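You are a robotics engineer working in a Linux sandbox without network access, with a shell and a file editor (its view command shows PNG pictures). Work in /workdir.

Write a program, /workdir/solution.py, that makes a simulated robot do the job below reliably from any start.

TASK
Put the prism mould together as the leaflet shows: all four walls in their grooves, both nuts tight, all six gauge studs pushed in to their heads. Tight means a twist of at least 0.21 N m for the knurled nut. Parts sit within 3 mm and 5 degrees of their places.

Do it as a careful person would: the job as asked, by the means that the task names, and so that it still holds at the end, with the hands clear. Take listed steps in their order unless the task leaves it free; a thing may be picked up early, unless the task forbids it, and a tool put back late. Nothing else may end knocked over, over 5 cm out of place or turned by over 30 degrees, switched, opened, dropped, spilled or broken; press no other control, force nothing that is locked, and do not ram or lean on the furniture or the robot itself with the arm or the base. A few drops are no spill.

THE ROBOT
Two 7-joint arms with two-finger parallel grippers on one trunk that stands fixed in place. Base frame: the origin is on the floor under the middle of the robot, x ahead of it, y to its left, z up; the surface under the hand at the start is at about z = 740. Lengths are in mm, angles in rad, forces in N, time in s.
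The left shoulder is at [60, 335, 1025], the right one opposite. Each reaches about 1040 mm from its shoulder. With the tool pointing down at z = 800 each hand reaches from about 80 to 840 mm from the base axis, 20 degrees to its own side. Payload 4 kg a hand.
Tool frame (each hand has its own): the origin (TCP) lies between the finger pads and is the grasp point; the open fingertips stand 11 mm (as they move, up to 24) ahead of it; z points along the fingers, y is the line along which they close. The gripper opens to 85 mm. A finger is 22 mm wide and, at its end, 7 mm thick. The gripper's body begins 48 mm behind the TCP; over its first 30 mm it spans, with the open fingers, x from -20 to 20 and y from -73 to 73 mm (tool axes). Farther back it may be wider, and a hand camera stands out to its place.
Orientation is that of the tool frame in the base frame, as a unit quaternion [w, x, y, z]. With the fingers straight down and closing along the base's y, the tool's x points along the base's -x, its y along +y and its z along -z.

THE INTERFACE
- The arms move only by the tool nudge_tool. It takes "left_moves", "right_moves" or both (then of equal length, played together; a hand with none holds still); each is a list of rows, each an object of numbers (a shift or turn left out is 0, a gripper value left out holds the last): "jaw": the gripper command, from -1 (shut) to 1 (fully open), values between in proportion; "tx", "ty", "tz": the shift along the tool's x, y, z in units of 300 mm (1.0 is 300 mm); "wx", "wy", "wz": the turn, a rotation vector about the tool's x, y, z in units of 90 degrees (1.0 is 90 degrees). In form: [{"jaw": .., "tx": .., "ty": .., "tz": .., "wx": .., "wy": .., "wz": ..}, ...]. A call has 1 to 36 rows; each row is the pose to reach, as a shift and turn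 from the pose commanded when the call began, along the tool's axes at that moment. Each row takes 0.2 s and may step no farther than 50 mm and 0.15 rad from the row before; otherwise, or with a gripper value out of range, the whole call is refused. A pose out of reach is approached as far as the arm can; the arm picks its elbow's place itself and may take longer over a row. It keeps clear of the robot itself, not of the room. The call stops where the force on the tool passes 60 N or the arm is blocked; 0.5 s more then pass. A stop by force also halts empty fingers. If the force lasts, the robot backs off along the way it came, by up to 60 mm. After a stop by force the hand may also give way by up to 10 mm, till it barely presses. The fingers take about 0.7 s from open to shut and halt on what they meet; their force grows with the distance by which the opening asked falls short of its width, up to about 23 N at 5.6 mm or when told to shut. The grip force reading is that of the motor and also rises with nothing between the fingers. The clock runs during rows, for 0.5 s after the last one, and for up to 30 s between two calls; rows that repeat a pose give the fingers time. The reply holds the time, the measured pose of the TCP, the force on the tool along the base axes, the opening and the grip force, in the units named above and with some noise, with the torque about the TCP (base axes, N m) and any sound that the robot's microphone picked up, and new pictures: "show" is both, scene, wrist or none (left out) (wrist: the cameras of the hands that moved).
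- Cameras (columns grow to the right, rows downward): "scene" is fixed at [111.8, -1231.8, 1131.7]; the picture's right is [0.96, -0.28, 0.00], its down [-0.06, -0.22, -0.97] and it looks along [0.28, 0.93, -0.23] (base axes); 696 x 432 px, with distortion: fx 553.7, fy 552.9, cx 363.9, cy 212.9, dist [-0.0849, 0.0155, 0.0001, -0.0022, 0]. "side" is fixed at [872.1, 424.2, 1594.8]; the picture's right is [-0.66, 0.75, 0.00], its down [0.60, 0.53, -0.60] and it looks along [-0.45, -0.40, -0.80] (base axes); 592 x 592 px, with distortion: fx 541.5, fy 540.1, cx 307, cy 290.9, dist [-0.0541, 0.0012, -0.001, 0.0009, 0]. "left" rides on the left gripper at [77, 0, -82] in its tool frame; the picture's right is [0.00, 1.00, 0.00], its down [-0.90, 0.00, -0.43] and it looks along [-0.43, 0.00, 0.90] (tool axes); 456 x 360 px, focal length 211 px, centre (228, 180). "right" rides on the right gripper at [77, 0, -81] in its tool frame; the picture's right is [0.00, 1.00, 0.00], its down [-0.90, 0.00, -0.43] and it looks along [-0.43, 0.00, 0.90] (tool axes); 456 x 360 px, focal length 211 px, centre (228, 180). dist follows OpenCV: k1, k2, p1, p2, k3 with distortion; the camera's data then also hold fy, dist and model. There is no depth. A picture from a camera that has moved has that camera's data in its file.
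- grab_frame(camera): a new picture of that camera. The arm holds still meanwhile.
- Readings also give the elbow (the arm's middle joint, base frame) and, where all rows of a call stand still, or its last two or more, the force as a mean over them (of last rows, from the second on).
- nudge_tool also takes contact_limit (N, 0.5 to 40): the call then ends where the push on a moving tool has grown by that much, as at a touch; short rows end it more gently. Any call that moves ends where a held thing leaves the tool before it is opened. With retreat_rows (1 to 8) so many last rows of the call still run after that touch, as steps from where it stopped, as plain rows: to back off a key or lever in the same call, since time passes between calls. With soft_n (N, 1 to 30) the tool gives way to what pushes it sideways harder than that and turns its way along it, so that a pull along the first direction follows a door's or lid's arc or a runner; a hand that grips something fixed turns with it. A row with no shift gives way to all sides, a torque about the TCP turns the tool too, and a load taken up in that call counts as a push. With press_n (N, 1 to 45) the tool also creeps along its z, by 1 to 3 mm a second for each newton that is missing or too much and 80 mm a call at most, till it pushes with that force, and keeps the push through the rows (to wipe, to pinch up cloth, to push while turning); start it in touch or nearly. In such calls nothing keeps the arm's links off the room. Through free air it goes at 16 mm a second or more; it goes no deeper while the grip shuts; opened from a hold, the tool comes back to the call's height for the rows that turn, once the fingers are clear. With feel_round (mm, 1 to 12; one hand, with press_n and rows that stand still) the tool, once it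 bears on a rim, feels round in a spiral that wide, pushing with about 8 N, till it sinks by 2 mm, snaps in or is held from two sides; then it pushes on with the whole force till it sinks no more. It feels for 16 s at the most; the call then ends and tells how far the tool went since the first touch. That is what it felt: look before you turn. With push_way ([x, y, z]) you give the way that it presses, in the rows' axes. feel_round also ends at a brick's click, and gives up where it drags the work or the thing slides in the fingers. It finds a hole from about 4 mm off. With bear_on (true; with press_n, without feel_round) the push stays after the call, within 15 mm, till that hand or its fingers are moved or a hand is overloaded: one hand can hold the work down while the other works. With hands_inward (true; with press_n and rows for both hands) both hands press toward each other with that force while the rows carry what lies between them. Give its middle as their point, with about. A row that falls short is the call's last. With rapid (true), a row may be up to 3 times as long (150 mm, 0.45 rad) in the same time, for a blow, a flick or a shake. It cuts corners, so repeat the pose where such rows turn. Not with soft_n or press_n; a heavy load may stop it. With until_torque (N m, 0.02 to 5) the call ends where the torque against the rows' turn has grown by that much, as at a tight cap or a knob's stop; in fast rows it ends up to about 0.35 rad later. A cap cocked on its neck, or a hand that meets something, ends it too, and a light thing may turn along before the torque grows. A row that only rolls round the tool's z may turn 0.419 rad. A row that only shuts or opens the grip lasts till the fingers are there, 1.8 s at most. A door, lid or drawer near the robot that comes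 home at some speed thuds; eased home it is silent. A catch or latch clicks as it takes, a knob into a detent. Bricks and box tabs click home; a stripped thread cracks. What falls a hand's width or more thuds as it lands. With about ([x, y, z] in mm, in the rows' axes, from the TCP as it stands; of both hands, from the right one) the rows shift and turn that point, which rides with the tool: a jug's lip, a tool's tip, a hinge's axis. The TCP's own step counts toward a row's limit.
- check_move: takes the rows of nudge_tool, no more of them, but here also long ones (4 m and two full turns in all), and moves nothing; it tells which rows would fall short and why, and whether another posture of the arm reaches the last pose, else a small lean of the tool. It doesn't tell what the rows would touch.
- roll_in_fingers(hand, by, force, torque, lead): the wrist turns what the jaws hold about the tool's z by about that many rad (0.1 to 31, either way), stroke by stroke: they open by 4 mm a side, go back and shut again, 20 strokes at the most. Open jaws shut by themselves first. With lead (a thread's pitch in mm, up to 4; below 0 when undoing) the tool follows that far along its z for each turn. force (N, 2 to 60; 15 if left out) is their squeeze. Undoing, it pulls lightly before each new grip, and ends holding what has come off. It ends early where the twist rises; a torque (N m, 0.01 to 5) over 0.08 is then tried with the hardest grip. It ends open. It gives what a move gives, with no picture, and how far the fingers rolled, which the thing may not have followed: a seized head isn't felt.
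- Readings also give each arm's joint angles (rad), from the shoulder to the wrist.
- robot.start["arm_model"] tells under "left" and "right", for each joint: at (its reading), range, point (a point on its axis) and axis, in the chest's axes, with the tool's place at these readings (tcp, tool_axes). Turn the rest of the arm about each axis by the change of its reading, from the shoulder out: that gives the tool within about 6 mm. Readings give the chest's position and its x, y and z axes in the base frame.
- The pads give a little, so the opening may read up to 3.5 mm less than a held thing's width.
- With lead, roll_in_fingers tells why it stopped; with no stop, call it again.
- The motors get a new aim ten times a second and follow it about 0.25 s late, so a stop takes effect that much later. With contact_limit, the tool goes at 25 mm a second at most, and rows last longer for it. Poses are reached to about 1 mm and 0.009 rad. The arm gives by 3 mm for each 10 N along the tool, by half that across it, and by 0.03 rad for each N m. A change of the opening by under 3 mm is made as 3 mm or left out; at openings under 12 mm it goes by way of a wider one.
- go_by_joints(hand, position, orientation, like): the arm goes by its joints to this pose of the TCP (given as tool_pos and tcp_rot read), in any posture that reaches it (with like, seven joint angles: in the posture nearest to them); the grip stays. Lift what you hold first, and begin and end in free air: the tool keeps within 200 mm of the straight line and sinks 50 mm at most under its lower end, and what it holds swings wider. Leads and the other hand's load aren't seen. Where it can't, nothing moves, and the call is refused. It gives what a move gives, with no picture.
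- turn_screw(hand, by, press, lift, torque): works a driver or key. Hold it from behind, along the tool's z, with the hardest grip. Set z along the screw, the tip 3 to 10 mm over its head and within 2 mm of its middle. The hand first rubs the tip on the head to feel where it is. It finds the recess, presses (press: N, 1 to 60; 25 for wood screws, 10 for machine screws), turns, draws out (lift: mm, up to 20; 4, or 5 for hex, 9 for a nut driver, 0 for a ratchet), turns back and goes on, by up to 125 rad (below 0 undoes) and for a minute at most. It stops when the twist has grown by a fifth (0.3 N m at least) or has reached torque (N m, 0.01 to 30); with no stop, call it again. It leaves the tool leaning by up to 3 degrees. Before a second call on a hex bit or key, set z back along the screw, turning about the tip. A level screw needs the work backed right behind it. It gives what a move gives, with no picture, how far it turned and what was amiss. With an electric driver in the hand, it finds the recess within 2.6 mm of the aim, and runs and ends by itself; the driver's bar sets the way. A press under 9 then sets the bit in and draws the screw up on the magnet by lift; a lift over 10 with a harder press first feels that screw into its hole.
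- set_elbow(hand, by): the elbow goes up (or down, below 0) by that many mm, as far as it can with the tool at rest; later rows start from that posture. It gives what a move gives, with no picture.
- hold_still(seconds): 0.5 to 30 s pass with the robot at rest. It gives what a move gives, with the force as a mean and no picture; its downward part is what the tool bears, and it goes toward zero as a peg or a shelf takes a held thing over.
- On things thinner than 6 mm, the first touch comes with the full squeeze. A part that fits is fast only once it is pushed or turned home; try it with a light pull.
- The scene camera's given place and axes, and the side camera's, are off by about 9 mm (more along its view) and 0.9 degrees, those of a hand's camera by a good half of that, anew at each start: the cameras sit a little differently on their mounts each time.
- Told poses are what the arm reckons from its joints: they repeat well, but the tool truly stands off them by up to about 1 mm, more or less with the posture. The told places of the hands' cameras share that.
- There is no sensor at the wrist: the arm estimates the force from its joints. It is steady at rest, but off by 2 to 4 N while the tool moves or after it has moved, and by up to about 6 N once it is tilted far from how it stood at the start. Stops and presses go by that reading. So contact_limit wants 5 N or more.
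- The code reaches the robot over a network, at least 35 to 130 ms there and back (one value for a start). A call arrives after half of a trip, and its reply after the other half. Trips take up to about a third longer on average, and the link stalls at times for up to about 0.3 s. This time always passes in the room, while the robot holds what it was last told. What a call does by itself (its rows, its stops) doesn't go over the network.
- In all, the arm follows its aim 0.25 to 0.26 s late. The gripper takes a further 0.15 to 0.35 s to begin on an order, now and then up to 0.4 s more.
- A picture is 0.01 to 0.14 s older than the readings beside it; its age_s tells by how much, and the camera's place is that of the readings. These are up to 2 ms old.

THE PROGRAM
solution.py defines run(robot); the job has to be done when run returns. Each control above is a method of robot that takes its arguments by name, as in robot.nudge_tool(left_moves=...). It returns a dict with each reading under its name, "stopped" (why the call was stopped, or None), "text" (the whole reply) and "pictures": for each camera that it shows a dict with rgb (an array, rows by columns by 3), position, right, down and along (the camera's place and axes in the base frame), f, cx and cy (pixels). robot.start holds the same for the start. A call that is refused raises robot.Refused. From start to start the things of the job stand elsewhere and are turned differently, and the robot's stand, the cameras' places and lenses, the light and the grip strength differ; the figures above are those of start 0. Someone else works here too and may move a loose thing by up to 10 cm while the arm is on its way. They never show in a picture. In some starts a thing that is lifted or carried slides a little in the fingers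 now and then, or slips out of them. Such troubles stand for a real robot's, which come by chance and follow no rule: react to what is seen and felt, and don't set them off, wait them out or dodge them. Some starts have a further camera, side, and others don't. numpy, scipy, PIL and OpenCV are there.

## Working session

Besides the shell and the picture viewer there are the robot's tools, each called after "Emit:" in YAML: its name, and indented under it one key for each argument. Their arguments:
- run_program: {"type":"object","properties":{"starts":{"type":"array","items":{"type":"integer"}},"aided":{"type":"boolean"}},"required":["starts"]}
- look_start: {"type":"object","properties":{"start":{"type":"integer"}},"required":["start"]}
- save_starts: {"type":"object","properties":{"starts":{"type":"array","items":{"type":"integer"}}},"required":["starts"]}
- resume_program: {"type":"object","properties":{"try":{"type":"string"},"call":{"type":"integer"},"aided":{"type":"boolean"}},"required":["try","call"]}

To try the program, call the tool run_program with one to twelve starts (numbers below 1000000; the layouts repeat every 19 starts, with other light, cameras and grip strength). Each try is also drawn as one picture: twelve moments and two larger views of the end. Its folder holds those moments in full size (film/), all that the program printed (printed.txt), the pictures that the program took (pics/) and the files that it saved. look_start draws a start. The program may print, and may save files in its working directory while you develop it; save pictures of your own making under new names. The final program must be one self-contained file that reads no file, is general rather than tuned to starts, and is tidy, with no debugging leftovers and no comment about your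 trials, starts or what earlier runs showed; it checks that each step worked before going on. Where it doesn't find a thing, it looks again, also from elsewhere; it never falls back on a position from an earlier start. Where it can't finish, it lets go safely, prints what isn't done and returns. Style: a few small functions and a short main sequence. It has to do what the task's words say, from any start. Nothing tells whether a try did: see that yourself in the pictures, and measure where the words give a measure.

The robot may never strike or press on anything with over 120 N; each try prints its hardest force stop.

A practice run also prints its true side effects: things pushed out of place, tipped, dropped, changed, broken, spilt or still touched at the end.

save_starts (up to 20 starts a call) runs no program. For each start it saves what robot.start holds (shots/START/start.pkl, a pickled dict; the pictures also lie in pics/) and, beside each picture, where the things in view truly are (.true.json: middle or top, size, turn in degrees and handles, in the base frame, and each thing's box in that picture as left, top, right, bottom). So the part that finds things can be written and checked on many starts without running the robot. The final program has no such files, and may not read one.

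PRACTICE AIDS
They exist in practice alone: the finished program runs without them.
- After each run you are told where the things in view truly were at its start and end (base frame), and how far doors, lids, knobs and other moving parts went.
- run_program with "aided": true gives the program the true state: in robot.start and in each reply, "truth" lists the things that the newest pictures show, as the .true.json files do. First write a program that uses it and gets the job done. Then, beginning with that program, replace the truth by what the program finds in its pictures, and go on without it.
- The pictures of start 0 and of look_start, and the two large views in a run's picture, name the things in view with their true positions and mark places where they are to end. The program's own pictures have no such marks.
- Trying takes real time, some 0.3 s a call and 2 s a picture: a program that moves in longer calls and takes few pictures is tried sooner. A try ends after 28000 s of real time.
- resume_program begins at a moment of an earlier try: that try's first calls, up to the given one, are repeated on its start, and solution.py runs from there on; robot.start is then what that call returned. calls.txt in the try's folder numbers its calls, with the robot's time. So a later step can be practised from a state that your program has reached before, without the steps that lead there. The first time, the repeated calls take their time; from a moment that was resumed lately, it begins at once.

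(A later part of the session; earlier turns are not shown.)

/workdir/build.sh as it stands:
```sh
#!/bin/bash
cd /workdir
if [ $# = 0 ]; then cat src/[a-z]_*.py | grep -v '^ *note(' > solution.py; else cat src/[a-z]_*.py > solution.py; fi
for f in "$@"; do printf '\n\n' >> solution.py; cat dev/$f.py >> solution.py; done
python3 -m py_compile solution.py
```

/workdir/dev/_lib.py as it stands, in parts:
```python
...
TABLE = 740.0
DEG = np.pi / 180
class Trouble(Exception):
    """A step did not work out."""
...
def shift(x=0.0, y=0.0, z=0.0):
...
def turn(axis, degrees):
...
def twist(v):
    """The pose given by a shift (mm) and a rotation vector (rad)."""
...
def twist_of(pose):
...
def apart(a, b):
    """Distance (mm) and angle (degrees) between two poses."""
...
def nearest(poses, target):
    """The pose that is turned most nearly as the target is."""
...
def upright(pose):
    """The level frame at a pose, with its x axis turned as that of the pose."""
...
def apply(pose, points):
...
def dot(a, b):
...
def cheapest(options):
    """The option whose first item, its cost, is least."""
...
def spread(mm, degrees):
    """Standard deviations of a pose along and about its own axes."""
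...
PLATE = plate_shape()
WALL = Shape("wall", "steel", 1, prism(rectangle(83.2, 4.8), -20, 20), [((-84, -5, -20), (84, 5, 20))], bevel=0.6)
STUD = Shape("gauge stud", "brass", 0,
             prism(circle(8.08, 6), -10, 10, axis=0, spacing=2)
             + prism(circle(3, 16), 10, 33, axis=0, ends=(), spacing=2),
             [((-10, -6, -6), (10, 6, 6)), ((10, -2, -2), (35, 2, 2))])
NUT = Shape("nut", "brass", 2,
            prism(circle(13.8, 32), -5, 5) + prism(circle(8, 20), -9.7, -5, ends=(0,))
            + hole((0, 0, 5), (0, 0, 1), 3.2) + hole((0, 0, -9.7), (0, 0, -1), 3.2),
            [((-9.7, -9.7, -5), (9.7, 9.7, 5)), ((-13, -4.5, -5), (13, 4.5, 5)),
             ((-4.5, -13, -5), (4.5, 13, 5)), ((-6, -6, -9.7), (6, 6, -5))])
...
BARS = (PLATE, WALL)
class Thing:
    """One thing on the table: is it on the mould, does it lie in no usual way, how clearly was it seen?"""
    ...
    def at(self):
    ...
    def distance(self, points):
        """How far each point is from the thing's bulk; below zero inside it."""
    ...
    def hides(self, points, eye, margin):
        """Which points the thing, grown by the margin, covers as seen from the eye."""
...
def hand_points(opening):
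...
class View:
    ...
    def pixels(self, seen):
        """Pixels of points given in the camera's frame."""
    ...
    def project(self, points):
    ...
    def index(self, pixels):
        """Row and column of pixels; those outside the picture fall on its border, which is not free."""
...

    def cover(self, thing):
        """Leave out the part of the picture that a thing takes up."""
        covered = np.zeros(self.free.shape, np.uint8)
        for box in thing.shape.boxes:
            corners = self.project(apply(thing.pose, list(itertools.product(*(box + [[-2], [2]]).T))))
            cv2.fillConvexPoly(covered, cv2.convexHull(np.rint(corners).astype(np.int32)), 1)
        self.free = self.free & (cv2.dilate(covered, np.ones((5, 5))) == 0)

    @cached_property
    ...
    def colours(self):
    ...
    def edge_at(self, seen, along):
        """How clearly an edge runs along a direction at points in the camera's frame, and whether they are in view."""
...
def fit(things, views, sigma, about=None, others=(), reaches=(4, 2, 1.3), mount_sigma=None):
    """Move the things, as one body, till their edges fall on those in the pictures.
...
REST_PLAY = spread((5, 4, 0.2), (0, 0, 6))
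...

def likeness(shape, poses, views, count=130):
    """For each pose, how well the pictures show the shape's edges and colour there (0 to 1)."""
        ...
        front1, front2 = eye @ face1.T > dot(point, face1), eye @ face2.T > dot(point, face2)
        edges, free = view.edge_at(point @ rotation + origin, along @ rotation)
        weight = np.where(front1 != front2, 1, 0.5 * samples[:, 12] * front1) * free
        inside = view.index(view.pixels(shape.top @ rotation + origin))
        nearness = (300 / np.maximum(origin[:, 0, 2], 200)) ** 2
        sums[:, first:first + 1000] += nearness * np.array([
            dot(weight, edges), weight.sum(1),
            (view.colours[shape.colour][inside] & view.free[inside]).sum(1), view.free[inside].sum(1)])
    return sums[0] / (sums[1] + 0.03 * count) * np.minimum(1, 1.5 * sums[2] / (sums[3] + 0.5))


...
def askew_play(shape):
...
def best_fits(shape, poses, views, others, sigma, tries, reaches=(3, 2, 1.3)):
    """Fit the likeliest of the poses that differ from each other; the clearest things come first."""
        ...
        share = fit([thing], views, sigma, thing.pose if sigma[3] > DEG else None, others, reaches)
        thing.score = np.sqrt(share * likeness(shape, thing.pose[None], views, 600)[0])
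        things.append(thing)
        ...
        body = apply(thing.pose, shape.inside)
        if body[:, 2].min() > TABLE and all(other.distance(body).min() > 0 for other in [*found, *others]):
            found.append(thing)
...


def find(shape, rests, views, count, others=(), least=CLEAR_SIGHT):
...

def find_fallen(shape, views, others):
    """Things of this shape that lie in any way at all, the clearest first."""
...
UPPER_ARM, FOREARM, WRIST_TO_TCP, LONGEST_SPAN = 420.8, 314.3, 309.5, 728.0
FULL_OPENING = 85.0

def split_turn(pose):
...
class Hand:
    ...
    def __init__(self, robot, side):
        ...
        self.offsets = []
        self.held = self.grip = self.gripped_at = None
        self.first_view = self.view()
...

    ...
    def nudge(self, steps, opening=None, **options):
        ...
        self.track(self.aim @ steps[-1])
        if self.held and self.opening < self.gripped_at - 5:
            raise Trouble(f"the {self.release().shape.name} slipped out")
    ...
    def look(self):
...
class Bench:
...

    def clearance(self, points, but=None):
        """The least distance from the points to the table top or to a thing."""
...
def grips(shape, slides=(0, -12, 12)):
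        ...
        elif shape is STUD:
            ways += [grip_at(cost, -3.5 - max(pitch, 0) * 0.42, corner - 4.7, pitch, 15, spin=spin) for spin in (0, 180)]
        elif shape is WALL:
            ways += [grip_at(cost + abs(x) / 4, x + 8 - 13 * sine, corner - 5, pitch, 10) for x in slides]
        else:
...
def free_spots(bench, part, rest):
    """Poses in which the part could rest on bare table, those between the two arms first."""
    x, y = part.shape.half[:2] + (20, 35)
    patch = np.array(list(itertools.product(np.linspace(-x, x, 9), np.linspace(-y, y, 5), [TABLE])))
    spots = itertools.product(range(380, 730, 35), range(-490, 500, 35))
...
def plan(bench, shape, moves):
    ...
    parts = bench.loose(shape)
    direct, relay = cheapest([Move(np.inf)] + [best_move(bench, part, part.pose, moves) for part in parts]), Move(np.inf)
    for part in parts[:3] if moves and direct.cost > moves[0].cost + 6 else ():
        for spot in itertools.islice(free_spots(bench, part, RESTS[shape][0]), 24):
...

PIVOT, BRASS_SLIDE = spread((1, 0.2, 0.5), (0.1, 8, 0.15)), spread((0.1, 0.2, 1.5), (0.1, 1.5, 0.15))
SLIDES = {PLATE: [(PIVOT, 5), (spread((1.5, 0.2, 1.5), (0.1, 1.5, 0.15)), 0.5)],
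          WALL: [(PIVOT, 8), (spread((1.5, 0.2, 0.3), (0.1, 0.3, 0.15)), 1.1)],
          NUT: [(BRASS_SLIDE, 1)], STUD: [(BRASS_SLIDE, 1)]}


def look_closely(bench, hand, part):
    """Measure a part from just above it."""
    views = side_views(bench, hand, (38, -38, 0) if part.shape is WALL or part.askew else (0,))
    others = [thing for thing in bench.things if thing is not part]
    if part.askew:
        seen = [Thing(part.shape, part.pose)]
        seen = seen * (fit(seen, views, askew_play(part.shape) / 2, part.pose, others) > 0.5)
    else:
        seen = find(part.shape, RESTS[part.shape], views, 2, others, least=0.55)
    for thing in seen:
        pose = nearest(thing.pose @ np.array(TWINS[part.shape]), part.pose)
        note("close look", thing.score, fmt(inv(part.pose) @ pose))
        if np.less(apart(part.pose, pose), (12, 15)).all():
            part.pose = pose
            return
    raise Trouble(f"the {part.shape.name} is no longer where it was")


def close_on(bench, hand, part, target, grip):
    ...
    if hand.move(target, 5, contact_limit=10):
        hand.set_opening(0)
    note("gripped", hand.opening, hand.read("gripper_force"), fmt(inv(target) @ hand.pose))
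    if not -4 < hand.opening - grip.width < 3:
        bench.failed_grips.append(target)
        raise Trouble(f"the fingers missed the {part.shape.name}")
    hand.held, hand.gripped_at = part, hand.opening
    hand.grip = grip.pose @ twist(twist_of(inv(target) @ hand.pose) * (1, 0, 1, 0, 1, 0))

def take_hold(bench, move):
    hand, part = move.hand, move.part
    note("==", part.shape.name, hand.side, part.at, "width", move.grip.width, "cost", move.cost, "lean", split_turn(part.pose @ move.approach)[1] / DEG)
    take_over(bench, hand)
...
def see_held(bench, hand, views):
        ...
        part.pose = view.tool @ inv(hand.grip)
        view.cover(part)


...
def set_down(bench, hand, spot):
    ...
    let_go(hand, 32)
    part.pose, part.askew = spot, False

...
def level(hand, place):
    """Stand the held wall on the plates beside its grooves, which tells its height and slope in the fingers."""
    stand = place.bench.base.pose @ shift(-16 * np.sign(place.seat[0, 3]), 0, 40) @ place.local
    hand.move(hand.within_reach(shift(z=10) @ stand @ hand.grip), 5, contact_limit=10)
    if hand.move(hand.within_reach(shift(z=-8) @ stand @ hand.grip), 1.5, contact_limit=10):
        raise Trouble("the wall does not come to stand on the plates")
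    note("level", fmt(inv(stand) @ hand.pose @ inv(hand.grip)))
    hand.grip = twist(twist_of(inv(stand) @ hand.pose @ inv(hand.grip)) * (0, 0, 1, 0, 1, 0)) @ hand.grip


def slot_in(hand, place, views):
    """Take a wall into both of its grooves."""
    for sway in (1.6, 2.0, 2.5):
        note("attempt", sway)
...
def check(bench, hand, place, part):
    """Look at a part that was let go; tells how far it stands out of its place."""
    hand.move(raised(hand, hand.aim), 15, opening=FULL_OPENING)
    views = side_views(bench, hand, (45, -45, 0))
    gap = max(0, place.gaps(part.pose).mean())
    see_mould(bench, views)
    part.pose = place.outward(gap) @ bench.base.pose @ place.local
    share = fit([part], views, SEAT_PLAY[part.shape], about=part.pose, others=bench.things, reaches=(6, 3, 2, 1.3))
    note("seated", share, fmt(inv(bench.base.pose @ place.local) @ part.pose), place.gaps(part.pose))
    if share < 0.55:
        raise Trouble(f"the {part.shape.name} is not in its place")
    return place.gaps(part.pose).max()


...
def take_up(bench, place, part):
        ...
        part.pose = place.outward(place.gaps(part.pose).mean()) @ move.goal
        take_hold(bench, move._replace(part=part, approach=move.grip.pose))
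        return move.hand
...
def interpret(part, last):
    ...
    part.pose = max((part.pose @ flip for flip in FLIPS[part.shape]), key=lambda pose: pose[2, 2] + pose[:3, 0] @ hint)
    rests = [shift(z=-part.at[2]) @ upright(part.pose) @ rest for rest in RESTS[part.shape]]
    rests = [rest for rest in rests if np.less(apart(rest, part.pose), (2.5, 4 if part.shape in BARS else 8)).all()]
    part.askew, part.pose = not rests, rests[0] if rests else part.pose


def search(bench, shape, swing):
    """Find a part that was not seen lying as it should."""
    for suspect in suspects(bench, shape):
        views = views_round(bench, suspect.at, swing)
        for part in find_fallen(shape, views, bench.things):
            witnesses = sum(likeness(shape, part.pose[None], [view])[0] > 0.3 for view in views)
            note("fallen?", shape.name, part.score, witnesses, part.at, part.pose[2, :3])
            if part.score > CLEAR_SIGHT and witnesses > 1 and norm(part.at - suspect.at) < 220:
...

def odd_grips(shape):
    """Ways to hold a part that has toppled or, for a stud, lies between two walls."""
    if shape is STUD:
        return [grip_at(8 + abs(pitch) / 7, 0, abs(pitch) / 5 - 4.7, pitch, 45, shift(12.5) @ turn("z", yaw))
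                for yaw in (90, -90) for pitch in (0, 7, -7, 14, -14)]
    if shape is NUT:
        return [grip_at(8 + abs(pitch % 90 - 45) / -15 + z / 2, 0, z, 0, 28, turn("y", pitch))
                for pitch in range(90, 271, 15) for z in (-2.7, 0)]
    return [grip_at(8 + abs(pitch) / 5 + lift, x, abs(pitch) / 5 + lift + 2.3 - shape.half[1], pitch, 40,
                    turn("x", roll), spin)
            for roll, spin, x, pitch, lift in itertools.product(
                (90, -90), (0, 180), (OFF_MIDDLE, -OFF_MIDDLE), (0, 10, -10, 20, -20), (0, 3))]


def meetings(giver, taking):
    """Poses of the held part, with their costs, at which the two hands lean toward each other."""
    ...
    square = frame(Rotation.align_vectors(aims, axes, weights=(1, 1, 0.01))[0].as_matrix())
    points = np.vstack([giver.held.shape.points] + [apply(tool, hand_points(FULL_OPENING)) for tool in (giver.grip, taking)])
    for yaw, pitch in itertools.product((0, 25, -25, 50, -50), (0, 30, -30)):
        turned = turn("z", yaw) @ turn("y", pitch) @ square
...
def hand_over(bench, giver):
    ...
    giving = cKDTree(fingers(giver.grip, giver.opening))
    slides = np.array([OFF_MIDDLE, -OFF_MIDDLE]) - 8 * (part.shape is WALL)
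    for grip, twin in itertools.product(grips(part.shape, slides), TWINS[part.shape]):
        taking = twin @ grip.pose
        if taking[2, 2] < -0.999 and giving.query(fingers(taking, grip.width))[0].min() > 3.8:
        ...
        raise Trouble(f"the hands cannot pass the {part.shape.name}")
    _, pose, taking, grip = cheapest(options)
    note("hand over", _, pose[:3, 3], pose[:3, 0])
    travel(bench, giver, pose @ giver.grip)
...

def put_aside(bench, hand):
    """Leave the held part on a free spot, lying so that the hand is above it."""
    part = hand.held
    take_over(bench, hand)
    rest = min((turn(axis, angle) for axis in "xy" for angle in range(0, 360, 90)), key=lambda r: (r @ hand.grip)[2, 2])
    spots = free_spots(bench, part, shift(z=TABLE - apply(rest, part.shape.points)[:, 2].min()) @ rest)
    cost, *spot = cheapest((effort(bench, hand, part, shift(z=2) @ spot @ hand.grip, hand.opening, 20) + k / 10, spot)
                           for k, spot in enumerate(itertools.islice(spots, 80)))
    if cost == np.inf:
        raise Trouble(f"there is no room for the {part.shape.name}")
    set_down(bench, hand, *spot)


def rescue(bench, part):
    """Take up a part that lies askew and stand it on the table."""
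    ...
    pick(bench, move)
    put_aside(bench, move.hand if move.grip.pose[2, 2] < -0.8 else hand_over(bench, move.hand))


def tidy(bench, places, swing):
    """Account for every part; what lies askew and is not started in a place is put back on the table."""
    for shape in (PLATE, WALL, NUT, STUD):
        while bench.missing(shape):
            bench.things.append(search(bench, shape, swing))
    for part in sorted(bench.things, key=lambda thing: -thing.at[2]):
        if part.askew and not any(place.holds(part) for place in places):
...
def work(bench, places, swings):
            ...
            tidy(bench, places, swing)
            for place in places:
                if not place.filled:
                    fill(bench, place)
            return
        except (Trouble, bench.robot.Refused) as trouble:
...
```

```bash
cd /workdir; for s in 0 2 3 4 7 14; do echo "## $s"; grep -B3 -E "slipped" runs/012_start$s/dbg.txt | grep -v "  view" | cut -c1-260 | head -8; done; ls runs/014_start5; head -5 runs/014_start5/calls.txt | cut -c1-200; ls shots | tr '\n' ' '
```

```text
## 0
## 2
    see_held(bench, hand, [hand.look()])
    ~~~~~~~~^^^^^^^^^^^^^^^^^^^^^^^^^^^^
  File "solution.py", line 1062, in see_held
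    raise Trouble(f"the {part.shape.name} slipped out")
<run_path>.Trouble: the end plate slipped out
## 3
  75  180.2   > nudge_tool {'contact_limit': 10} [533.   26.9 861.3] F [-0.3  0.8 -3.5] M [ 0.01 -0.24  0.11] 16.00 
  76  183.7   > nudge_tool {'contact_limit': 12} [534.1  27.9 857.8] F [-0.6 -0.3 -0.9] M [0.05 0.01 0.1 ] 0.00 stopped in row 16 (right hand): the held thing left the tool; the commanded pose is now the measured one
  77  184.5 TROUBLE the end plate slipped out
## 4
## 7
## 14
 249  723.1 TROUBLE the nut slipped out
calls.txt
dbg.txt
film
film.png
pics
printed.txt
solution.py
start.pkl
views.pkl
1 1.4 s nudge_tool
2 4.8 s nudge_tool
3 5.6 s nudge_tool
4 9.4 s nudge_tool
5 10.2 s nudge_tool
0 1 10 11 12 13 14 15 16 17 18 2 3 4 5 6 7 8 9 
```

```bash
cd /workdir; cp -r src /tmp/src_v4; python3 - <<'EOF'
def sub(p,*pairs):
    p='src/'+p;s=open(p).read()
    for a,b in pairs:
        assert s.count(a)==1,(p,s.count(a),a[:60])
        s=s.replace(a,b)
    open(p,'w').write(s)
sub('c_vision.py',('''    def cover(self, thing):
        """Leave out the part of the picture that a thing takes up."""
        covered = np.zeros(self.free.shape, np.uint8)
        for box in thing.shape.boxes:
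            corners = self.project(apply(thing.pose, list(itertools.product(*(box + [[-2], [2]]).T))))
            cv2.fillConvexPoly(covered, cv2.convexHull(np.rint(corners).astype(np.int32)), 1)
        self.free = self.free & (cv2.dilate(covered, np.ones((5, 5))) == 0)
''','''    def silhouette(self, thing, margin):
        """The pixels that a thing, grown by the margin, takes up."""
        covered = np.zeros(self.free.shape, np.uint8)
        for box in thing.shape.boxes:
            corners = self.project(apply(thing.pose, list(itertools.product(*(box + [[-margin], [margin]]).T))))
            cv2.fillConvexPoly(covered, cv2.convexHull(np.rint(corners).astype(np.int32)), 1)
        return cv2.dilate(covered, np.ones((5, 5))) > 0

    def unhidden(self, seen, things):
        """Which points in the camera's frame none of the things hide."""
        clear, camera = np.ones(seen.shape[:-1], bool), self.camera
        for thing in things:
            clear &= ~thing.hides(apply(camera, seen).reshape(-1, 3), camera[:3, 3], -0.5).reshape(clear.shape)
        return clear
'''))
sub('c_w_find.py',('def likeness(shape, poses, views, count=130):','def likeness(shape, poses, views, count=130, others=()):'),
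('''        edges, free = view.edge_at(point @ rotation + origin, along @ rotation)
        weight = np.where(front1 != front2, 1, 0.5 * samples[:, 12] * front1) * free
        inside = view.index(view.pixels(shape.top @ rotation + origin))
        nearness = (300 / np.maximum(origin[:, 0, 2], 200)) ** 2
        sums[:, first:first + 1000] += nearness * np.array([
            dot(weight, edges), weight.sum(1),
            (view.colours[shape.colour][inside] & view.free[inside]).sum(1), view.free[inside].sum(1)])
''','''        seen, top = point @ rotation + origin, shape.top @ rotation + origin
        edges, free = view.edge_at(seen, along @ rotation)
        weight = np.where(front1 != front2, 1, 0.5 * samples[:, 12] * front1) * free * view.unhidden(seen, others)
        inside = view.index(view.pixels(top))
        shown = view.free[inside] & view.unhidden(top, others)
        nearness = (300 / np.maximum(origin[:, 0, 2], 200)) ** 2
        sums[:, first:first + 1000] += nearness * np.array([
            dot(weight, edges), weight.sum(1), (view.colours[shape.colour][inside] & shown).sum(1), shown.sum(1)])
'''),
('likeness(shape, thing.pose[None], views, 600)[0])','likeness(shape, thing.pose[None], views, 600, others)[0])'),
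('all(other.distance(body).min() > 0 for other','all(other.distance(body).min() > -0.5 for other'),
('''def find_fallen(''','''def find_near(shape, poses, views, others, sigma):
    """The thing that the pictures show at or beside one of the poses, if there is one."""
    nearby = [shift(x, y) @ pose for pose in poses for x, y in itertools.product(range(-8, 9, 2), repeat=2)]
    return best_fits(shape, nearby, views, others, sigma, 4)[:1]


def find_fallen('''))
sub('f_handle.py',
('x + 8 - 13 * sine, corner - 5, pitch, 10)','x - 13 * sine, corner - 5, pitch, 10)'),
('''            ways += [grip_at(cost, -3.5 - max(pitch, 0) * 0.42, corner - 4.7, pitch, 15, spin=spin) for spin in (0, 180)]
''','''            x = -3.5 - max(pitch, 0) * 0.42
            ways += [grip_at(cost, x, corner - 4.7, pitch, 15, spin=spin) for spin in (0, 180)]
'''),
('''    x, y = part.shape.half[:2] + (20, 35)
''','''    x, y = part.shape.half[:2] + ((10, 28) if part.shape in BARS else (20, 35))
'''),
('''    direct, relay = cheapest([Move(np.inf)] + [best_move(bench, part, part.pose, moves) for part in parts]), Move(np.inf)
''','''    relay = Move(np.inf)
    direct = cheapest([relay] + [best_move(bench, part, part.pose, moves) for part in parts])
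'''),
('''PIVOT, BRASS_SLIDE = spread((1, 0.2, 0.5), (0.1, 8, 0.15)), spread((0.1, 0.2, 1.5), (0.1, 1.5, 0.15))
SLIDES = {PLATE: [(PIVOT, 5), (spread((1.5, 0.2, 1.5), (0.1, 1.5, 0.15)), 0.5)],
          WALL: [(PIVOT, 8), (spread((1.5, 0.2, 0.3), (0.1, 0.3, 0.15)), 1.1)],
          NUT: [(BRASS_SLIDE, 1)], STUD: [(BRASS_SLIDE, 1)]}
''','''BRASS_SLIDE = spread((0.1, 0.2, 1.5), (0.1, 1.5, 0.15))
SLIDES = {PLATE: [(spread((1, 0.2, 1.5), (0.1, 8, 0.15)), 5), (spread((1.5, 0.2, 1.5), (0.1, 1.5, 0.15)), 0.5)],
          WALL: [(spread((0.1, 0.2, 1.5), (0.1, 8, 0.15)), 9)], NUT: [(BRASS_SLIDE, 1)], STUD: [(BRASS_SLIDE, 1)]}
'''),
('''def look_closely(bench, hand, part):
    """Measure a part from just above it."""
    views = side_views(bench, hand, (38, -38, 0) if part.shape is WALL or part.askew else (0,))
    others = [thing for thing in bench.things if thing is not part]
    if part.askew:
        seen = [Thing(part.shape, part.pose)]
        seen = seen * (fit(seen, views, askew_play(part.shape) / 2, part.pose, others) > 0.5)
    else:
        seen = find(part.shape, RESTS[part.shape], views, 2, others, least=0.55)
    for thing in seen:
        pose = nearest(thing.pose @ np.array(TWINS[part.shape]), part.pose)
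        note("close look", thing.score, fmt(inv(part.pose) @ pose))
        if np.less(apart(part.pose, pose), (12, 15)).all():
            part.pose = pose
            return
    raise Trouble(f"the {part.shape.name} is no longer where it was")
''','''def at_rest(part):
    """The poses in which the part would lie as it should where it is."""
    return [shift(z=-part.at[2]) @ upright(part.pose) @ rest for rest in RESTS[part.shape]]


def look_closely(bench, hand, part):
    """Measure a part from just above it."""
    views = side_views(bench, hand, (38, -38, 0) if part.shape is WALL or part.askew else (0,))
    poses, sigma = ([part.pose], askew_play(part.shape) / 2) if part.askew else (at_rest(part), REST_PLAY)
    seen = find_near(part.shape, poses, views, [thing for thing in bench.things if thing is not part], sigma)
    note("close look", *[f"{t.score:.2f} {fmt(inv(part.pose) @ t.pose)}" for t in seen])
    if not seen or seen[0].score < 0.55:
        raise Trouble(f"the {part.shape.name} is no longer where it was")
    part.pose = seen[0].pose
'''),
('''def take_hold(bench, move):
''','''def take_hold(bench, move, look=True):
'''),
('''    look_closely(bench, hand, part)
    close_on(bench, hand, part, part.pose @ move.approach, move.grip)
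    hand.grip = measure_grip(bench, hand, hand.look(), spread((2, 0.8, 0.1), (0.1, 0.05, 0.4)))
''','''    if look:
        look_closely(bench, hand, part)
    close_on(bench, hand, part, part.pose @ move.approach, move.grip)
    lengthwise = 0.1 if part.shape is WALL else 2
    hand.grip = measure_grip(bench, hand, hand.look(), spread((lengthwise, 0.8, 0.1), (0.1, 0.05, 0.4)))
'''),
('''    take_hold(bench, move)
    move.hand.move(''','''    take_hold(bench, move)
    bench.vacate(move.part)
    move.hand.move('''),
('        view.cover(part)\n','        view.free = view.free & ~view.silhouette(part, 2)\n'))
sub('e_bench.py',('''    def clearance(''','''    def vacate(self, part):
        """Note that the table is bare where a part lay directly on it."""
        for view in self.overviews if apply(part.pose, part.shape.points)[:, 2].min() < TABLE + 3 else ():
            view.colours["table"] |= view.silhouette(part, 12)

    def clearance('''))
sub('g_assemble.py',('''    stand = place.bench.base.pose @ shift(-16 * np.sign(place.seat[0, 3]), 0, 40) @ place.local
    hand.move(hand.within_reach(shift(z=10) @ stand @ hand.grip), 5, contact_limit=10)
    if hand.move(hand.within_reach(shift(z=-8) @ stand @ hand.grip), 1.5, contact_limit=10):
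        raise Trouble("the wall does not come to stand on the plates")
    note("level", fmt(inv(stand) @ hand.pose @ inv(hand.grip)))
    hand.grip = twist(twist_of(inv(stand) @ hand.pose @ inv(hand.grip)) * (0, 0, 1, 0, 1, 0)) @ hand.grip
''','''    stand = place.bench.base.pose @ shift(-16 * np.sign(place.seat[0, 3]), 0, 40) @ place.local
    for grip in [shift(along) @ hand.grip for along in (0, -3, 3, -6, 6)]:
        above = hand.within_reach(shift(z=18) @ stand @ grip)
        hand.move(above, 8)
        if not hand.move(hand.within_reach(shift(z=-8) @ stand @ grip), 1.8, contact_limit=13):
            note("level", fmt(inv(stand) @ hand.pose @ inv(grip)), (grip - hand.grip)[0, 3])
            hand.grip = twist(twist_of(inv(stand) @ hand.pose @ inv(grip)) * (0, 0, 1, 0, 1, 0)) @ grip
            return
        hand.move(above, 8)
    raise Trouble("the wall does not come to stand on the plates")
'''),
('''    """Look at a part that was let go; tells how far it stands out of its place."""
    hand.move(raised(hand, hand.aim), 15, opening=FULL_OPENING)
    views = side_views(bench, hand, (45, -45, 0))
    gap = max(0, place.gaps(part.pose).mean())
    see_mould(bench, views)
    part.pose = place.outward(gap) @ bench.base.pose @ place.local
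    share = fit([part], views, SEAT_PLAY[part.shape], about=part.pose, others=bench.things, reaches=(6, 3, 2, 1.3))
    note("seated", share, fmt(inv(bench.base.pose @ place.local) @ part.pose), place.gaps(part.pose))
    if share < 0.55:
        raise Trouble(f"the {part.shape.name} is not in its place")
    return place.gaps(part.pose).max()
''','''    """Look at a part that was let go, from other sides if need be; tells how far it stands out of its place."""
    hand.move(raised(hand, hand.aim), 15, opening=FULL_OPENING)
    gap = max(0, place.gaps(part.pose).mean())
    for yaw in (None, 150, 70):
        views = view_of(bench, hand, place.short_by(0)[:3, 3], 200, hand.sign * yaw) if yaw else []
        views += side_views(bench, hand, (45, -45) if views else (45, -45, 0))
        see_mould(bench, views)
        part.pose = place.outward(gap) @ bench.base.pose @ place.local
        share = fit([part], views, SEAT_PLAY[part.shape], part.pose, bench.things, (6, 3, 2, 1.3))
        note("seated", share, fmt(inv(bench.base.pose @ place.local) @ part.pose), place.gaps(part.pose))
        if share > 0.62:
            return place.gaps(part.pose).max()
    raise Trouble(f"the {part.shape.name} is not in its place")
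'''),
('''    hand.set_opening(0)
    hand.move(raised(hand, before), 15)
''','''    travel(place.bench, hand, raised(hand, before), 0)
'''),
('''approach=move.grip.pose))''','''approach=move.grip.pose), look=False)'''))
sub('h_recover.py',
('''    rests = [shift(z=-part.at[2]) @ upright(part.pose) @ rest for rest in RESTS[part.shape]]
    rests = [rest for rest in rests if np.less(apart(rest, part.pose), (2.5, 4 if part.shape in BARS else 8)).all()]
''','''    play = (3.5, 4) if part.shape in BARS else (2.5, 8)
    rests = [rest for rest in at_rest(part) if np.less(apart(rest, part.pose), play).all()]
'''),
('''def search(bench, shape, swing):
    """Find a part that was not seen lying as it should."""
    for suspect in suspects(bench, shape):
        views = views_round(bench, suspect.at, swing)
        for part in find_fallen(shape, views, bench.things):
            witnesses = sum(likeness(shape, part.pose[None], [view])[0] > 0.3 for view in views)
''','''def find_started(bench, place, views):
    """A part that is some way into this place."""
    poses = [place.outward(gap) @ bench.base.pose @ place.seat for gap in range(0, place.mouths[-1], 2)]
    return best_fits(place.shape, poses, views, bench.things, SEAT_PLAY[place.shape], 4)[:1]


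def search(bench, place, swing):
    """Find a part for this place that was not seen lying as it should."""
    shape = place.shape
    for suspect in suspects(bench, shape):
        views = views_round(bench, suspect.at, swing)
        for part in sorted(find_started(bench, place, views) + find_fallen(shape, views, bench.things),
                           key=lambda part: -part.score):
            witnesses = sum(likeness(shape, part.pose[None], [view], 130, bench.things)[0] > 0.3 for view in views)
'''),
('''    for shape in (PLATE, WALL, NUT, STUD):
        while bench.missing(shape):
            bench.things.append(search(bench, shape, swing))
''','''    for place in places:
        while not place.filled and bench.missing(place.shape):
            bench.things.append(search(bench, place, swing))
'''),
('''8 + abs(pitch % 90 - 45) / -15 + z / 2, 0, z''','''8 + abs(pitch - 135) / 30 + (z + 2.7) / 2, 0, z'''),
('''    slides = np.array([OFF_MIDDLE, -OFF_MIDDLE]) - 8 * (part.shape is WALL)
    for grip, twin in itertools.product(grips(part.shape, slides), TWINS[part.shape]):
''','''    for grip, twin in itertools.product(grips(part.shape, (OFF_MIDDLE, -OFF_MIDDLE)), TWINS[part.shape]):
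'''),
('''    points = np.vstack([giver.held.shape.points] + [apply(tool, hand_points(FULL_OPENING)) for tool in (giver.grip, taking)])
''','''    hands = [apply(tool, hand_points(FULL_OPENING)) for tool in (giver.grip, taking)]
    points = np.vstack([giver.held.shape.points, *hands])
'''),
('''    _, pose, taking, grip = cheapest(options)
    note("hand over", _, pose''','''    pose, taking, grip = cheapest(options)[1:]
    note("hand over", cheapest(options)[0], pose'''))
EOF
./build.sh; python3 dev/lint.py
cd dev; cat > r1.py <<'EOF'
from pl import *
import _lib
_lib.fmt=lambda P:''
# recovery planning on synthetic fallen parts
class Stop(Exception): pass
def stub(name):
    def f(bench,hand,*a,**k):
        if name=='travel': hand.aim=a[0];POSE[hand.side]=a[0];log.append('T%s(%s lean %d)'%(hand.side[0],a[0][:3,3].round(),norm(split_turn(a[0])[1])/DEG))
        if name=='set_down': log.append('down %s z-axis %s'%(a[0][:3,3].round(),a[0][2,:3].round(1)));hand.held=None
    return f
POSE={};OPEN={}
Hand.pose=property(lambda h:POSE.get(h.side,np.eye(4)));Hand.opening=property(lambda h:OPEN.get(h.side,85.))
def close_on(bench,hand,part,target,grip): hand.held=part;hand.grip=grip.pose;OPEN[hand.side]=grip.width;POSE[hand.side]=target;log.append('%s grips w%d cost %.1f'%(hand.side[0],grip.width,grip.cost))
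def pick(bench,m): close_on(bench,m.hand,m.part,m.part.pose@m.approach,m.grip)
def let_go(hand,d=0): hand.held=None;OPEN[hand.side]=85.
for s in map(int,sys.argv[1:]):
    b=bench_of(s)
    _lib.travel=stub('travel');_lib.set_down=stub('set_down');_lib.take_over=lambda *a:None;_lib.close_on=close_on;_lib.pick=pick;_lib.let_go=let_go
    for shape,rest in((PLATE,shift(z=748)@turn('x',90)),(PLATE,shift(z=748)@turn('x',-90)),(WALL,shift(z=745)@turn('x',90)),(NUT,shift(z=745)@turn('x',180)),(NUT,shift(z=754)@turn('y',90)),(STUD,shift(z=750)@turn('y',-90))):
        part=b.loose(shape)[0];keep=part.pose;part.pose=shift(*keep[:2,3])@turn('z',np.arctan2(keep[1,0],keep[0,0])/DEG)@rest;part.askew=True;log=[];t0=time.time();OPEN.clear()
        try: rescue(b,part)
        except Trouble as e: log.append('TROUBLE %s'%e)
        print(s,shape.name,'%.0fs'%(time.time()-t0),' '.join(log),flush=True);part.pose=keep;part.askew=False
        for h in b.hands: h.held=None
EOF
python3 r1.py 0 7
```

```text
unused local distance in <lambda>
unused globals ['__doc__', 'run']
unused method Hand force
stored never read set()
0 end plate 3s r grips w40 cost 8.0 Tr([427. -12. 867.] lean 44) Tl([473.  64. 919.] lean 44) l grips w16 cost 5.8 down [450. 490. 760.] z-axis [0. 0. 1.]
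0 end plate 3s r grips w40 cost 8.0 Tr([473. -12. 867.] lean 44) Tl([427.  64. 919.] lean 44) l grips w16 cost 5.8 down [450. 490. 760.] z-axis [0. 0. 1.]
0 wall 3s l grips w40 cost 8.0 Tl([427.  14. 867.] lean 44) Tr([473. -56. 909.] lean 44) r grips w10 cost 5.8 down [660. -35. 760.] z-axis [0. 0. 1.]
0 nut 1s r grips w28 cost 9.0 TROUBLE the hands cannot pass the nut
0 nut 1s r grips w28 cost 9.0 TROUBLE the hands cannot pass the nut
0 gauge stud 0s TROUBLE no hand can take up the fallen gauge stud
7 end plate 2s r grips w40 cost 8.0 Tr([427. -12. 867.] lean 44) Tl([473.  64. 919.] lean 44) l grips w16 cost 5.8 down [695. 280. 760.] z-axis [0. 0. 1.]
7 end plate 2s r grips w40 cost 8.0 Tr([473. -12. 867.] lean 44) Tl([427.  64. 919.] lean 44) l grips w16 cost 5.8 down [695. 280. 760.] z-axis [0. 0. 1.]
7 wall 3s r grips w40 cost 8.0 Tr([427. -14. 867.] lean 44) Tl([473.  56. 909.] lean 44) l grips w10 cost 5.8 down [695. 245. 760.] z-axis [0. 0. 1.]
7 nut 1s r grips w28 cost 9.0 TROUBLE the hands cannot pass the nut
7 nut 1s r grips w28 cost 9.0 TROUBLE the hands cannot pass the nut
7 gauge stud 0s TROUBLE no hand can take up the fallen gauge stud
```

```bash
cd /workdir; cat > dev/sub.py <<'EOF'
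def sub(p,*pairs):
    p='/workdir/src/'+p;s=open(p).read()
    for a,b in pairs:
        assert s.count(a)==1,(p,s.count(a),a[:70])
        s=s.replace(a,b)
    open(p,'w').write(s)
def fn(p,name,new):
    """replace a top-level def"""
    import re
    p='/workdir/src/'+p;s=open(p).read()
    m=re.search(r'^def %s\(.*?(?=^\S|\Z)'%name,s[:],re.S|re.M) if False else None
    i=s.index('def %s('%name) if s.startswith('def %s('%name) else s.index('\ndef %s('%name)+1
    j=re.search(r'\n\n\n(?=\S)|\n*\Z',s[i:]).start()+i
    open(p,'w').write(s[:i]+new.strip('\n')+s[j:])
EOF
cd dev; python3 - <<'EOF'
from sub import *
fn('h_recover.py','odd_grips','''
def odd_grips(shape):
    """Ways to hold a part that has toppled or, for a stud, lies between two walls."""
    if shape in BARS:
        return [grip_at(8 + abs(pitch) / 5 + lift, x, abs(pitch) / 5 + lift + 2.3 - shape.half[1], pitch, 40,
                        turn("x", roll), spin)
                for roll, spin, x, pitch, lift in itertools.product(
                    (90, -90), (0, 180), (OFF_MIDDLE, -OFF_MIDDLE), (0, 10, -10, 20, -20), (0, 3))]
    ways = [grip_at(8 + pitch / 15 + abs(x) / 4, x, -2.5, 0, grips(shape)[0].width, turn("y", pitch), spin)
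            for pitch, x, spin in itertools.product((35, 45, 90, 125, 135, 180), (0, 4, -4, 8.5, -8.5), (0, 180))]
    lengthwise = [grip_at(8 + abs(pitch) / 7 + abs(yaw) / 8 + abs(x) / 2, x, abs(pitch) / 5 - 4.7, pitch, 45,
                          shift(12.5) @ turn("z", 90 + yaw), spin)
                  for yaw, x, pitch, spin in itertools.product(range(-45, 46, 15), (0, 5, -5), (0, 10, -10), (0, 180))]
    return ways + lengthwise * (shape is STUD)
''')
fn('h_recover.py','put_aside','''
def put_aside(bench, hand):
    """Leave the held part on a free spot, as nearly upright as the hand can lay it there."""
    part = hand.held
    take_over(bench, hand)
    rests = [turn(axis, angle) for angle in (0, 90, -90, 180) for axis in "yx"]
    for rest in [rest for rest in rests[1:] if (rest @ hand.grip)[2, 2] < -0.68]:
        spots = free_spots(bench, part, shift(z=TABLE - apply(rest, part.shape.points)[:, 2].min()) @ rest)
        options = [(effort(bench, hand, part, shift(z=4) @ spot @ hand.grip, hand.opening, 20) + k / 10, spot)
                   for k, spot in enumerate(itertools.islice(spots, 120))]
        if cheapest(options)[0] < np.inf:
            return set_down(bench, hand, cheapest(options)[1])
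    raise Trouble(f"there is no room for the {part.shape.name}")
''')
sub('h_recover.py',('''    put_aside(bench, move.hand if move.grip.pose[2, 2] < -0.8 else hand_over(bench, move.hand))
''','''    by_its_edges = part.shape in BARS and abs(move.grip.pose[2, 1]) > 0.7
    put_aside(bench, hand_over(bench, move.hand) if by_its_edges else move.hand)
'''),
('''key=lambda thing: -thing.at[2]):''','''key=lambda thing: -thing.at[2]) * 2:'''))
sub('f_handle.py',('part.pose, part.askew = spot, False','part.pose, part.askew = spot, spot[2, 2] < 0.9'),
('''    if not -4 < hand.opening - grip.width < 3:''','''    if not (-4 < hand.opening - grip.width < 3 or (part.askew and part.shape is STUD and hand.opening > EMPTY)):'''),
('hand.held, hand.gripped_at = part, hand.opening','hand.held = part'))
sub('d_hand.py',('self.held = self.grip = self.gripped_at = None','self.held = self.grip = None'),('self.opening < self.gripped_at - 5','self.opening < EMPTY'),('FULL_OPENING = 85.0','FULL_OPENING, EMPTY = 85.0, 2.5'))
EOF
python3 r1.py 0 7 2>&1 | grep -v -E "plate|wall"
cat > r2.py <<'EOF'
from pl import *
import _lib
b=bench_of(0)
for pl in leaflet_places(b)[:8]:
    t=b.loose(pl.shape)[0];t.pose=b.base.pose@pl.seat;t.placed=True
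part=b.loose(STUD)[0];part.askew=True
ways=grips(STUD)+odd_grips(STUD)
for y in(0,40,52):
  out=[]
  for x,phi in((0,0),(10,0),(0,15),(4,30),(0,45),(0,55)):
    part.pose=b.base.pose@shift(x,y,7)@turn('z',90+phi)@shift(-10)
    m=best_move(b,part,part.pose,[Move(g.cost,h,g) for h in b.hands for g in ways]);out.append('%d/%d: %.0f'%(x,phi,m.cost))
  print(y,out)
EOF
python3 r2.py
```

```text
0 nut 3s r grips w28 cost 18.5 down [ 380. -175.  754.] z-axis [1. 0. 0.]
0 nut 2s r grips w28 cost 14.0 down [ 380. -175.  754.] z-axis [1. 0. 0.]
0 gauge stud 1s r grips w15 cost 11.0 down [660.   0. 747.] z-axis [0. 0. 1.]
7 nut 3s r grips w28 cost 18.5 down [ 415. -105.  754.] z-axis [1. 0. 0.]
7 nut 2s r grips w28 cost 14.0 down [ 415. -105.  754.] z-axis [1. 0. 0.]
7 gauge stud 2s l grips w15 cost 11.0 down [ 415. -105.  747.] z-axis [0. 0. 1.]
0 ['0/0: 8', '10/0: 10', '0/15: 10', '4/30: 12', '0/45: 14', '0/55: inf']
40 ['0/0: inf', '10/0: inf', '0/15: inf', '4/30: inf', '0/45: inf', '0/55: inf']
52 ['0/0: inf', '10/0: inf', '0/15: inf', '4/30: inf', '0/45: inf', '0/55: inf']
```

```bash
cd /workdir/dev; python3 - <<'EOF'
from sub import *
sub('h_recover.py',('''        options = [(effort(bench, hand, part, shift(z=4) @ spot @ hand.grip, hand.opening, 20) + k / 10, spot)
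                   for k, spot in enumerate(itertools.islice(spots, 120))]
''','''        options = [(effort(bench, hand, part, shift(z=4) @ spot @ hand.grip, hand.opening, 20)
                    + 8 * abs(spot[0, 2]) + k / 10, spot) for k, spot in enumerate(itertools.islice(spots, 120))]
'''))
EOF
cat > r3.py <<'EOF'
exec(open('r1.py').read().split('for s in map')[0])
def set_down(bench,hand,spot):
    p=hand.held;p.pose=spot;p.askew=spot[2,2]<.9;hand.held=None;log.append('down %s axis %s'%(spot[:3,3].round(),spot[:3,2].round(1)))
for s in map(int,sys.argv[1:]):
    b=bench_of(s)
    _lib.travel=stub('travel');_lib.set_down=set_down;_lib.take_over=lambda *a:None;_lib.close_on=close_on;_lib.pick=pick;_lib.let_go=let_go
    for rest in(shift(z=745)@turn('x',180),shift(z=754)@turn('y',90)):
        part=b.loose(NUT)[0];keep=part.pose;part.pose=shift(*keep[:2,3])@rest;part.askew=True;log=[]
        try:
            for k in range(3):
                if part.askew: rescue(b,part)
        except Trouble as e: log.append('TROUBLE %s'%e)
        print(s,' '.join(log),flush=True);part.pose=keep;part.askew=False
EOF
python3 r3.py 0 7 8 & 
cat d1.py | head -20; wait
```

```text
from off import *
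REST={LEAFLET:[shift(z=872.7)@turn('x',59.3)],PLATE:[shift(z=760)],WALL:[shift(z=760),shift(z=766)],STUD:[shift(z=747)],NUT:[shift(z=749.7)]}
for s in [int(a) for a in sys.argv[1:]] or SURVEYS:
    H,V,T=loadcal(s);oth=[t for t in T if t.shape is BASE]
    line=''
    for sh,n in((LEAFLET,1),(PLATE,2),(WALL,4),(NUT,2),(STUD,6)):
        t0=time.time();F=find(sh,REST[sh],V,n+1,oth,least=.2);oth=oth+F[:n]
        txt=[]
        for t in F:
            if sh is LEAFLET: txt.append('%.2f'%t.score);continue
            e=match(t,T)
            if sh is STUD and abs(e[5])>90: e[0]-=25;e[5]=e[5]%360-180
            good=norm(e[:3])<3.5 and abs(e[5])<6
            txt.append('%.2f%s'%(t.score,'' if good else str(e[[0,1,2,5]].round().astype(int)).replace('  ',' ') if norm(e[:3])<30 else 'X'))
        line+=' | '+sh.name[-4:]+' '+' '.join(txt)
    print(s,line,flush=True)
0 r grips w28 cost 18.5 down [ 380. -175.  754.] axis [-0. -1.  0.] r grips w28 cost 11.0 down [660.   0. 750.] axis [0. 0. 1.]
0 r grips w28 cost 14.0 down [ 380. -175.  754.] axis [-0. -1.  0.] r grips w28 cost 11.0 down [660.   0. 750.] axis [0. 0. 1.]
7 r grips w28 cost 18.5 down [ 415. -140.  754.] axis [-0. -1.  0.] r grips w28 cost 11.0 down [450. 105. 750.] axis [0. 0. 1.]
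7 r grips w28 cost 14.0 down [415. 105. 754.] axis [-0. -1.  0.] r grips w28 cost 11.0 down [450. 105. 750.] axis [0. 0. 1.]
8 r grips w28 cost 18.5 down [ 695. -350.  754.] axis [-0. -1.  0.] r grips w28 cost 11.0 down [485. 420. 750.] axis [0. 0. 1.]
8 r grips w28 cost 16.3 down [ 695. -350.  754.] axis [-0. -1.  0.] r grips w28 cost 11.0 down [485. 420. 750.] axis [0. 0. 1.]
```

```bash
cd /workdir/dev; (python3 d1.py 0 2 3 4 5 > o1.txt &  sleep 2; python3 d1.py 7 8 12 14 16 > o2.txt; wait); cat o1.txt o2.txt
cat > t_all.py <<'EOF'
_run=run
_look_round=look_round
class Enough(Exception): pass
def look_round(bench,swing):
    _state['rounds']=_state.get('rounds',0)+1
    if _state['rounds']>8 or _state['t']>2700: raise Enough()
    _look_round(bench,swing)
def run(robot):
    import os;print('cwd',os.getcwd())
    try: _run(robot)
    except Exception: print(traceback.format_exc())
EOF
cd ..; ./build.sh log t_all
```

```text
0  | flet 0.80 0.53 | late 0.87 0.78 | wall 0.85 0.84 0.77 0.66 0.55X | nut 0.89 0.89 0.57X | stud 0.77 0.76 0.75 0.75 0.74 0.74
2  | flet 0.82 0.46 | late 0.88 0.87 | wall 0.83 0.80 0.73 0.71 0.56X | nut 0.88 0.88 0.49X | stud 0.76 0.76 0.73 0.71 0.69 0.68
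3  | flet 0.85 0.54 | late 0.91 0.87 | wall 0.87 0.84 0.83 0.78 0.60X | nut 0.89 0.87 0.59X | stud 0.84 0.81 0.80 0.79 0.78 0.77
4  | flet 0.76 0.48 | late 0.89 0.82 | wall 0.82 0.81 0.78 0.76 0.60X | nut 0.88 0.87 0.39X | stud 0.78 0.77 0.77 0.75 0.75 0.73
5  | flet 0.83 0.41 | late 0.90 0.88 | wall 0.88 0.82 0.80 0.73 | nut 0.91 0.90 0.54X | stud 0.80 0.79 0.78 0.77 0.77 0.74
7  | flet 0.83 0.54 | late 0.81 0.79 | wall 0.87 0.82 0.80 0.79 | nut 0.90 0.88 0.59X | stud 0.85 0.84 0.83 0.82 0.81 0.80
8  | flet 0.81 0.51 | late 0.85 0.77 | wall 0.86 0.81 0.78 0.73[-1 2 -6 0] 0.58[ 2 -11  6  0] | nut 0.92 0.84 0.46X | stud 0.82 0.80 0.79 0.79 0.78 0.77
12  | flet 0.88 0.61 | late 0.88 0.87 | wall 0.88 0.85 0.85 0.84 0.56X | nut 0.90 0.88 0.52X | stud 0.80 0.79 0.77 0.77 0.75 0.73
14  | flet 0.84 0.64 | late 0.86 0.70 | wall 0.78 0.78 0.76 0.68 0.56X | nut 0.78 0.76 0.51X | stud 0.78 0.77 0.75 0.75 0.74 0.73
16  | flet 0.83 0.48 | late 0.85 0.83 | wall 0.83 0.78 0.75 0.75 0.58X | nut 0.86 0.83 0.54X | stud 0.81 0.81 0.80 0.77 0.75 0.73
```

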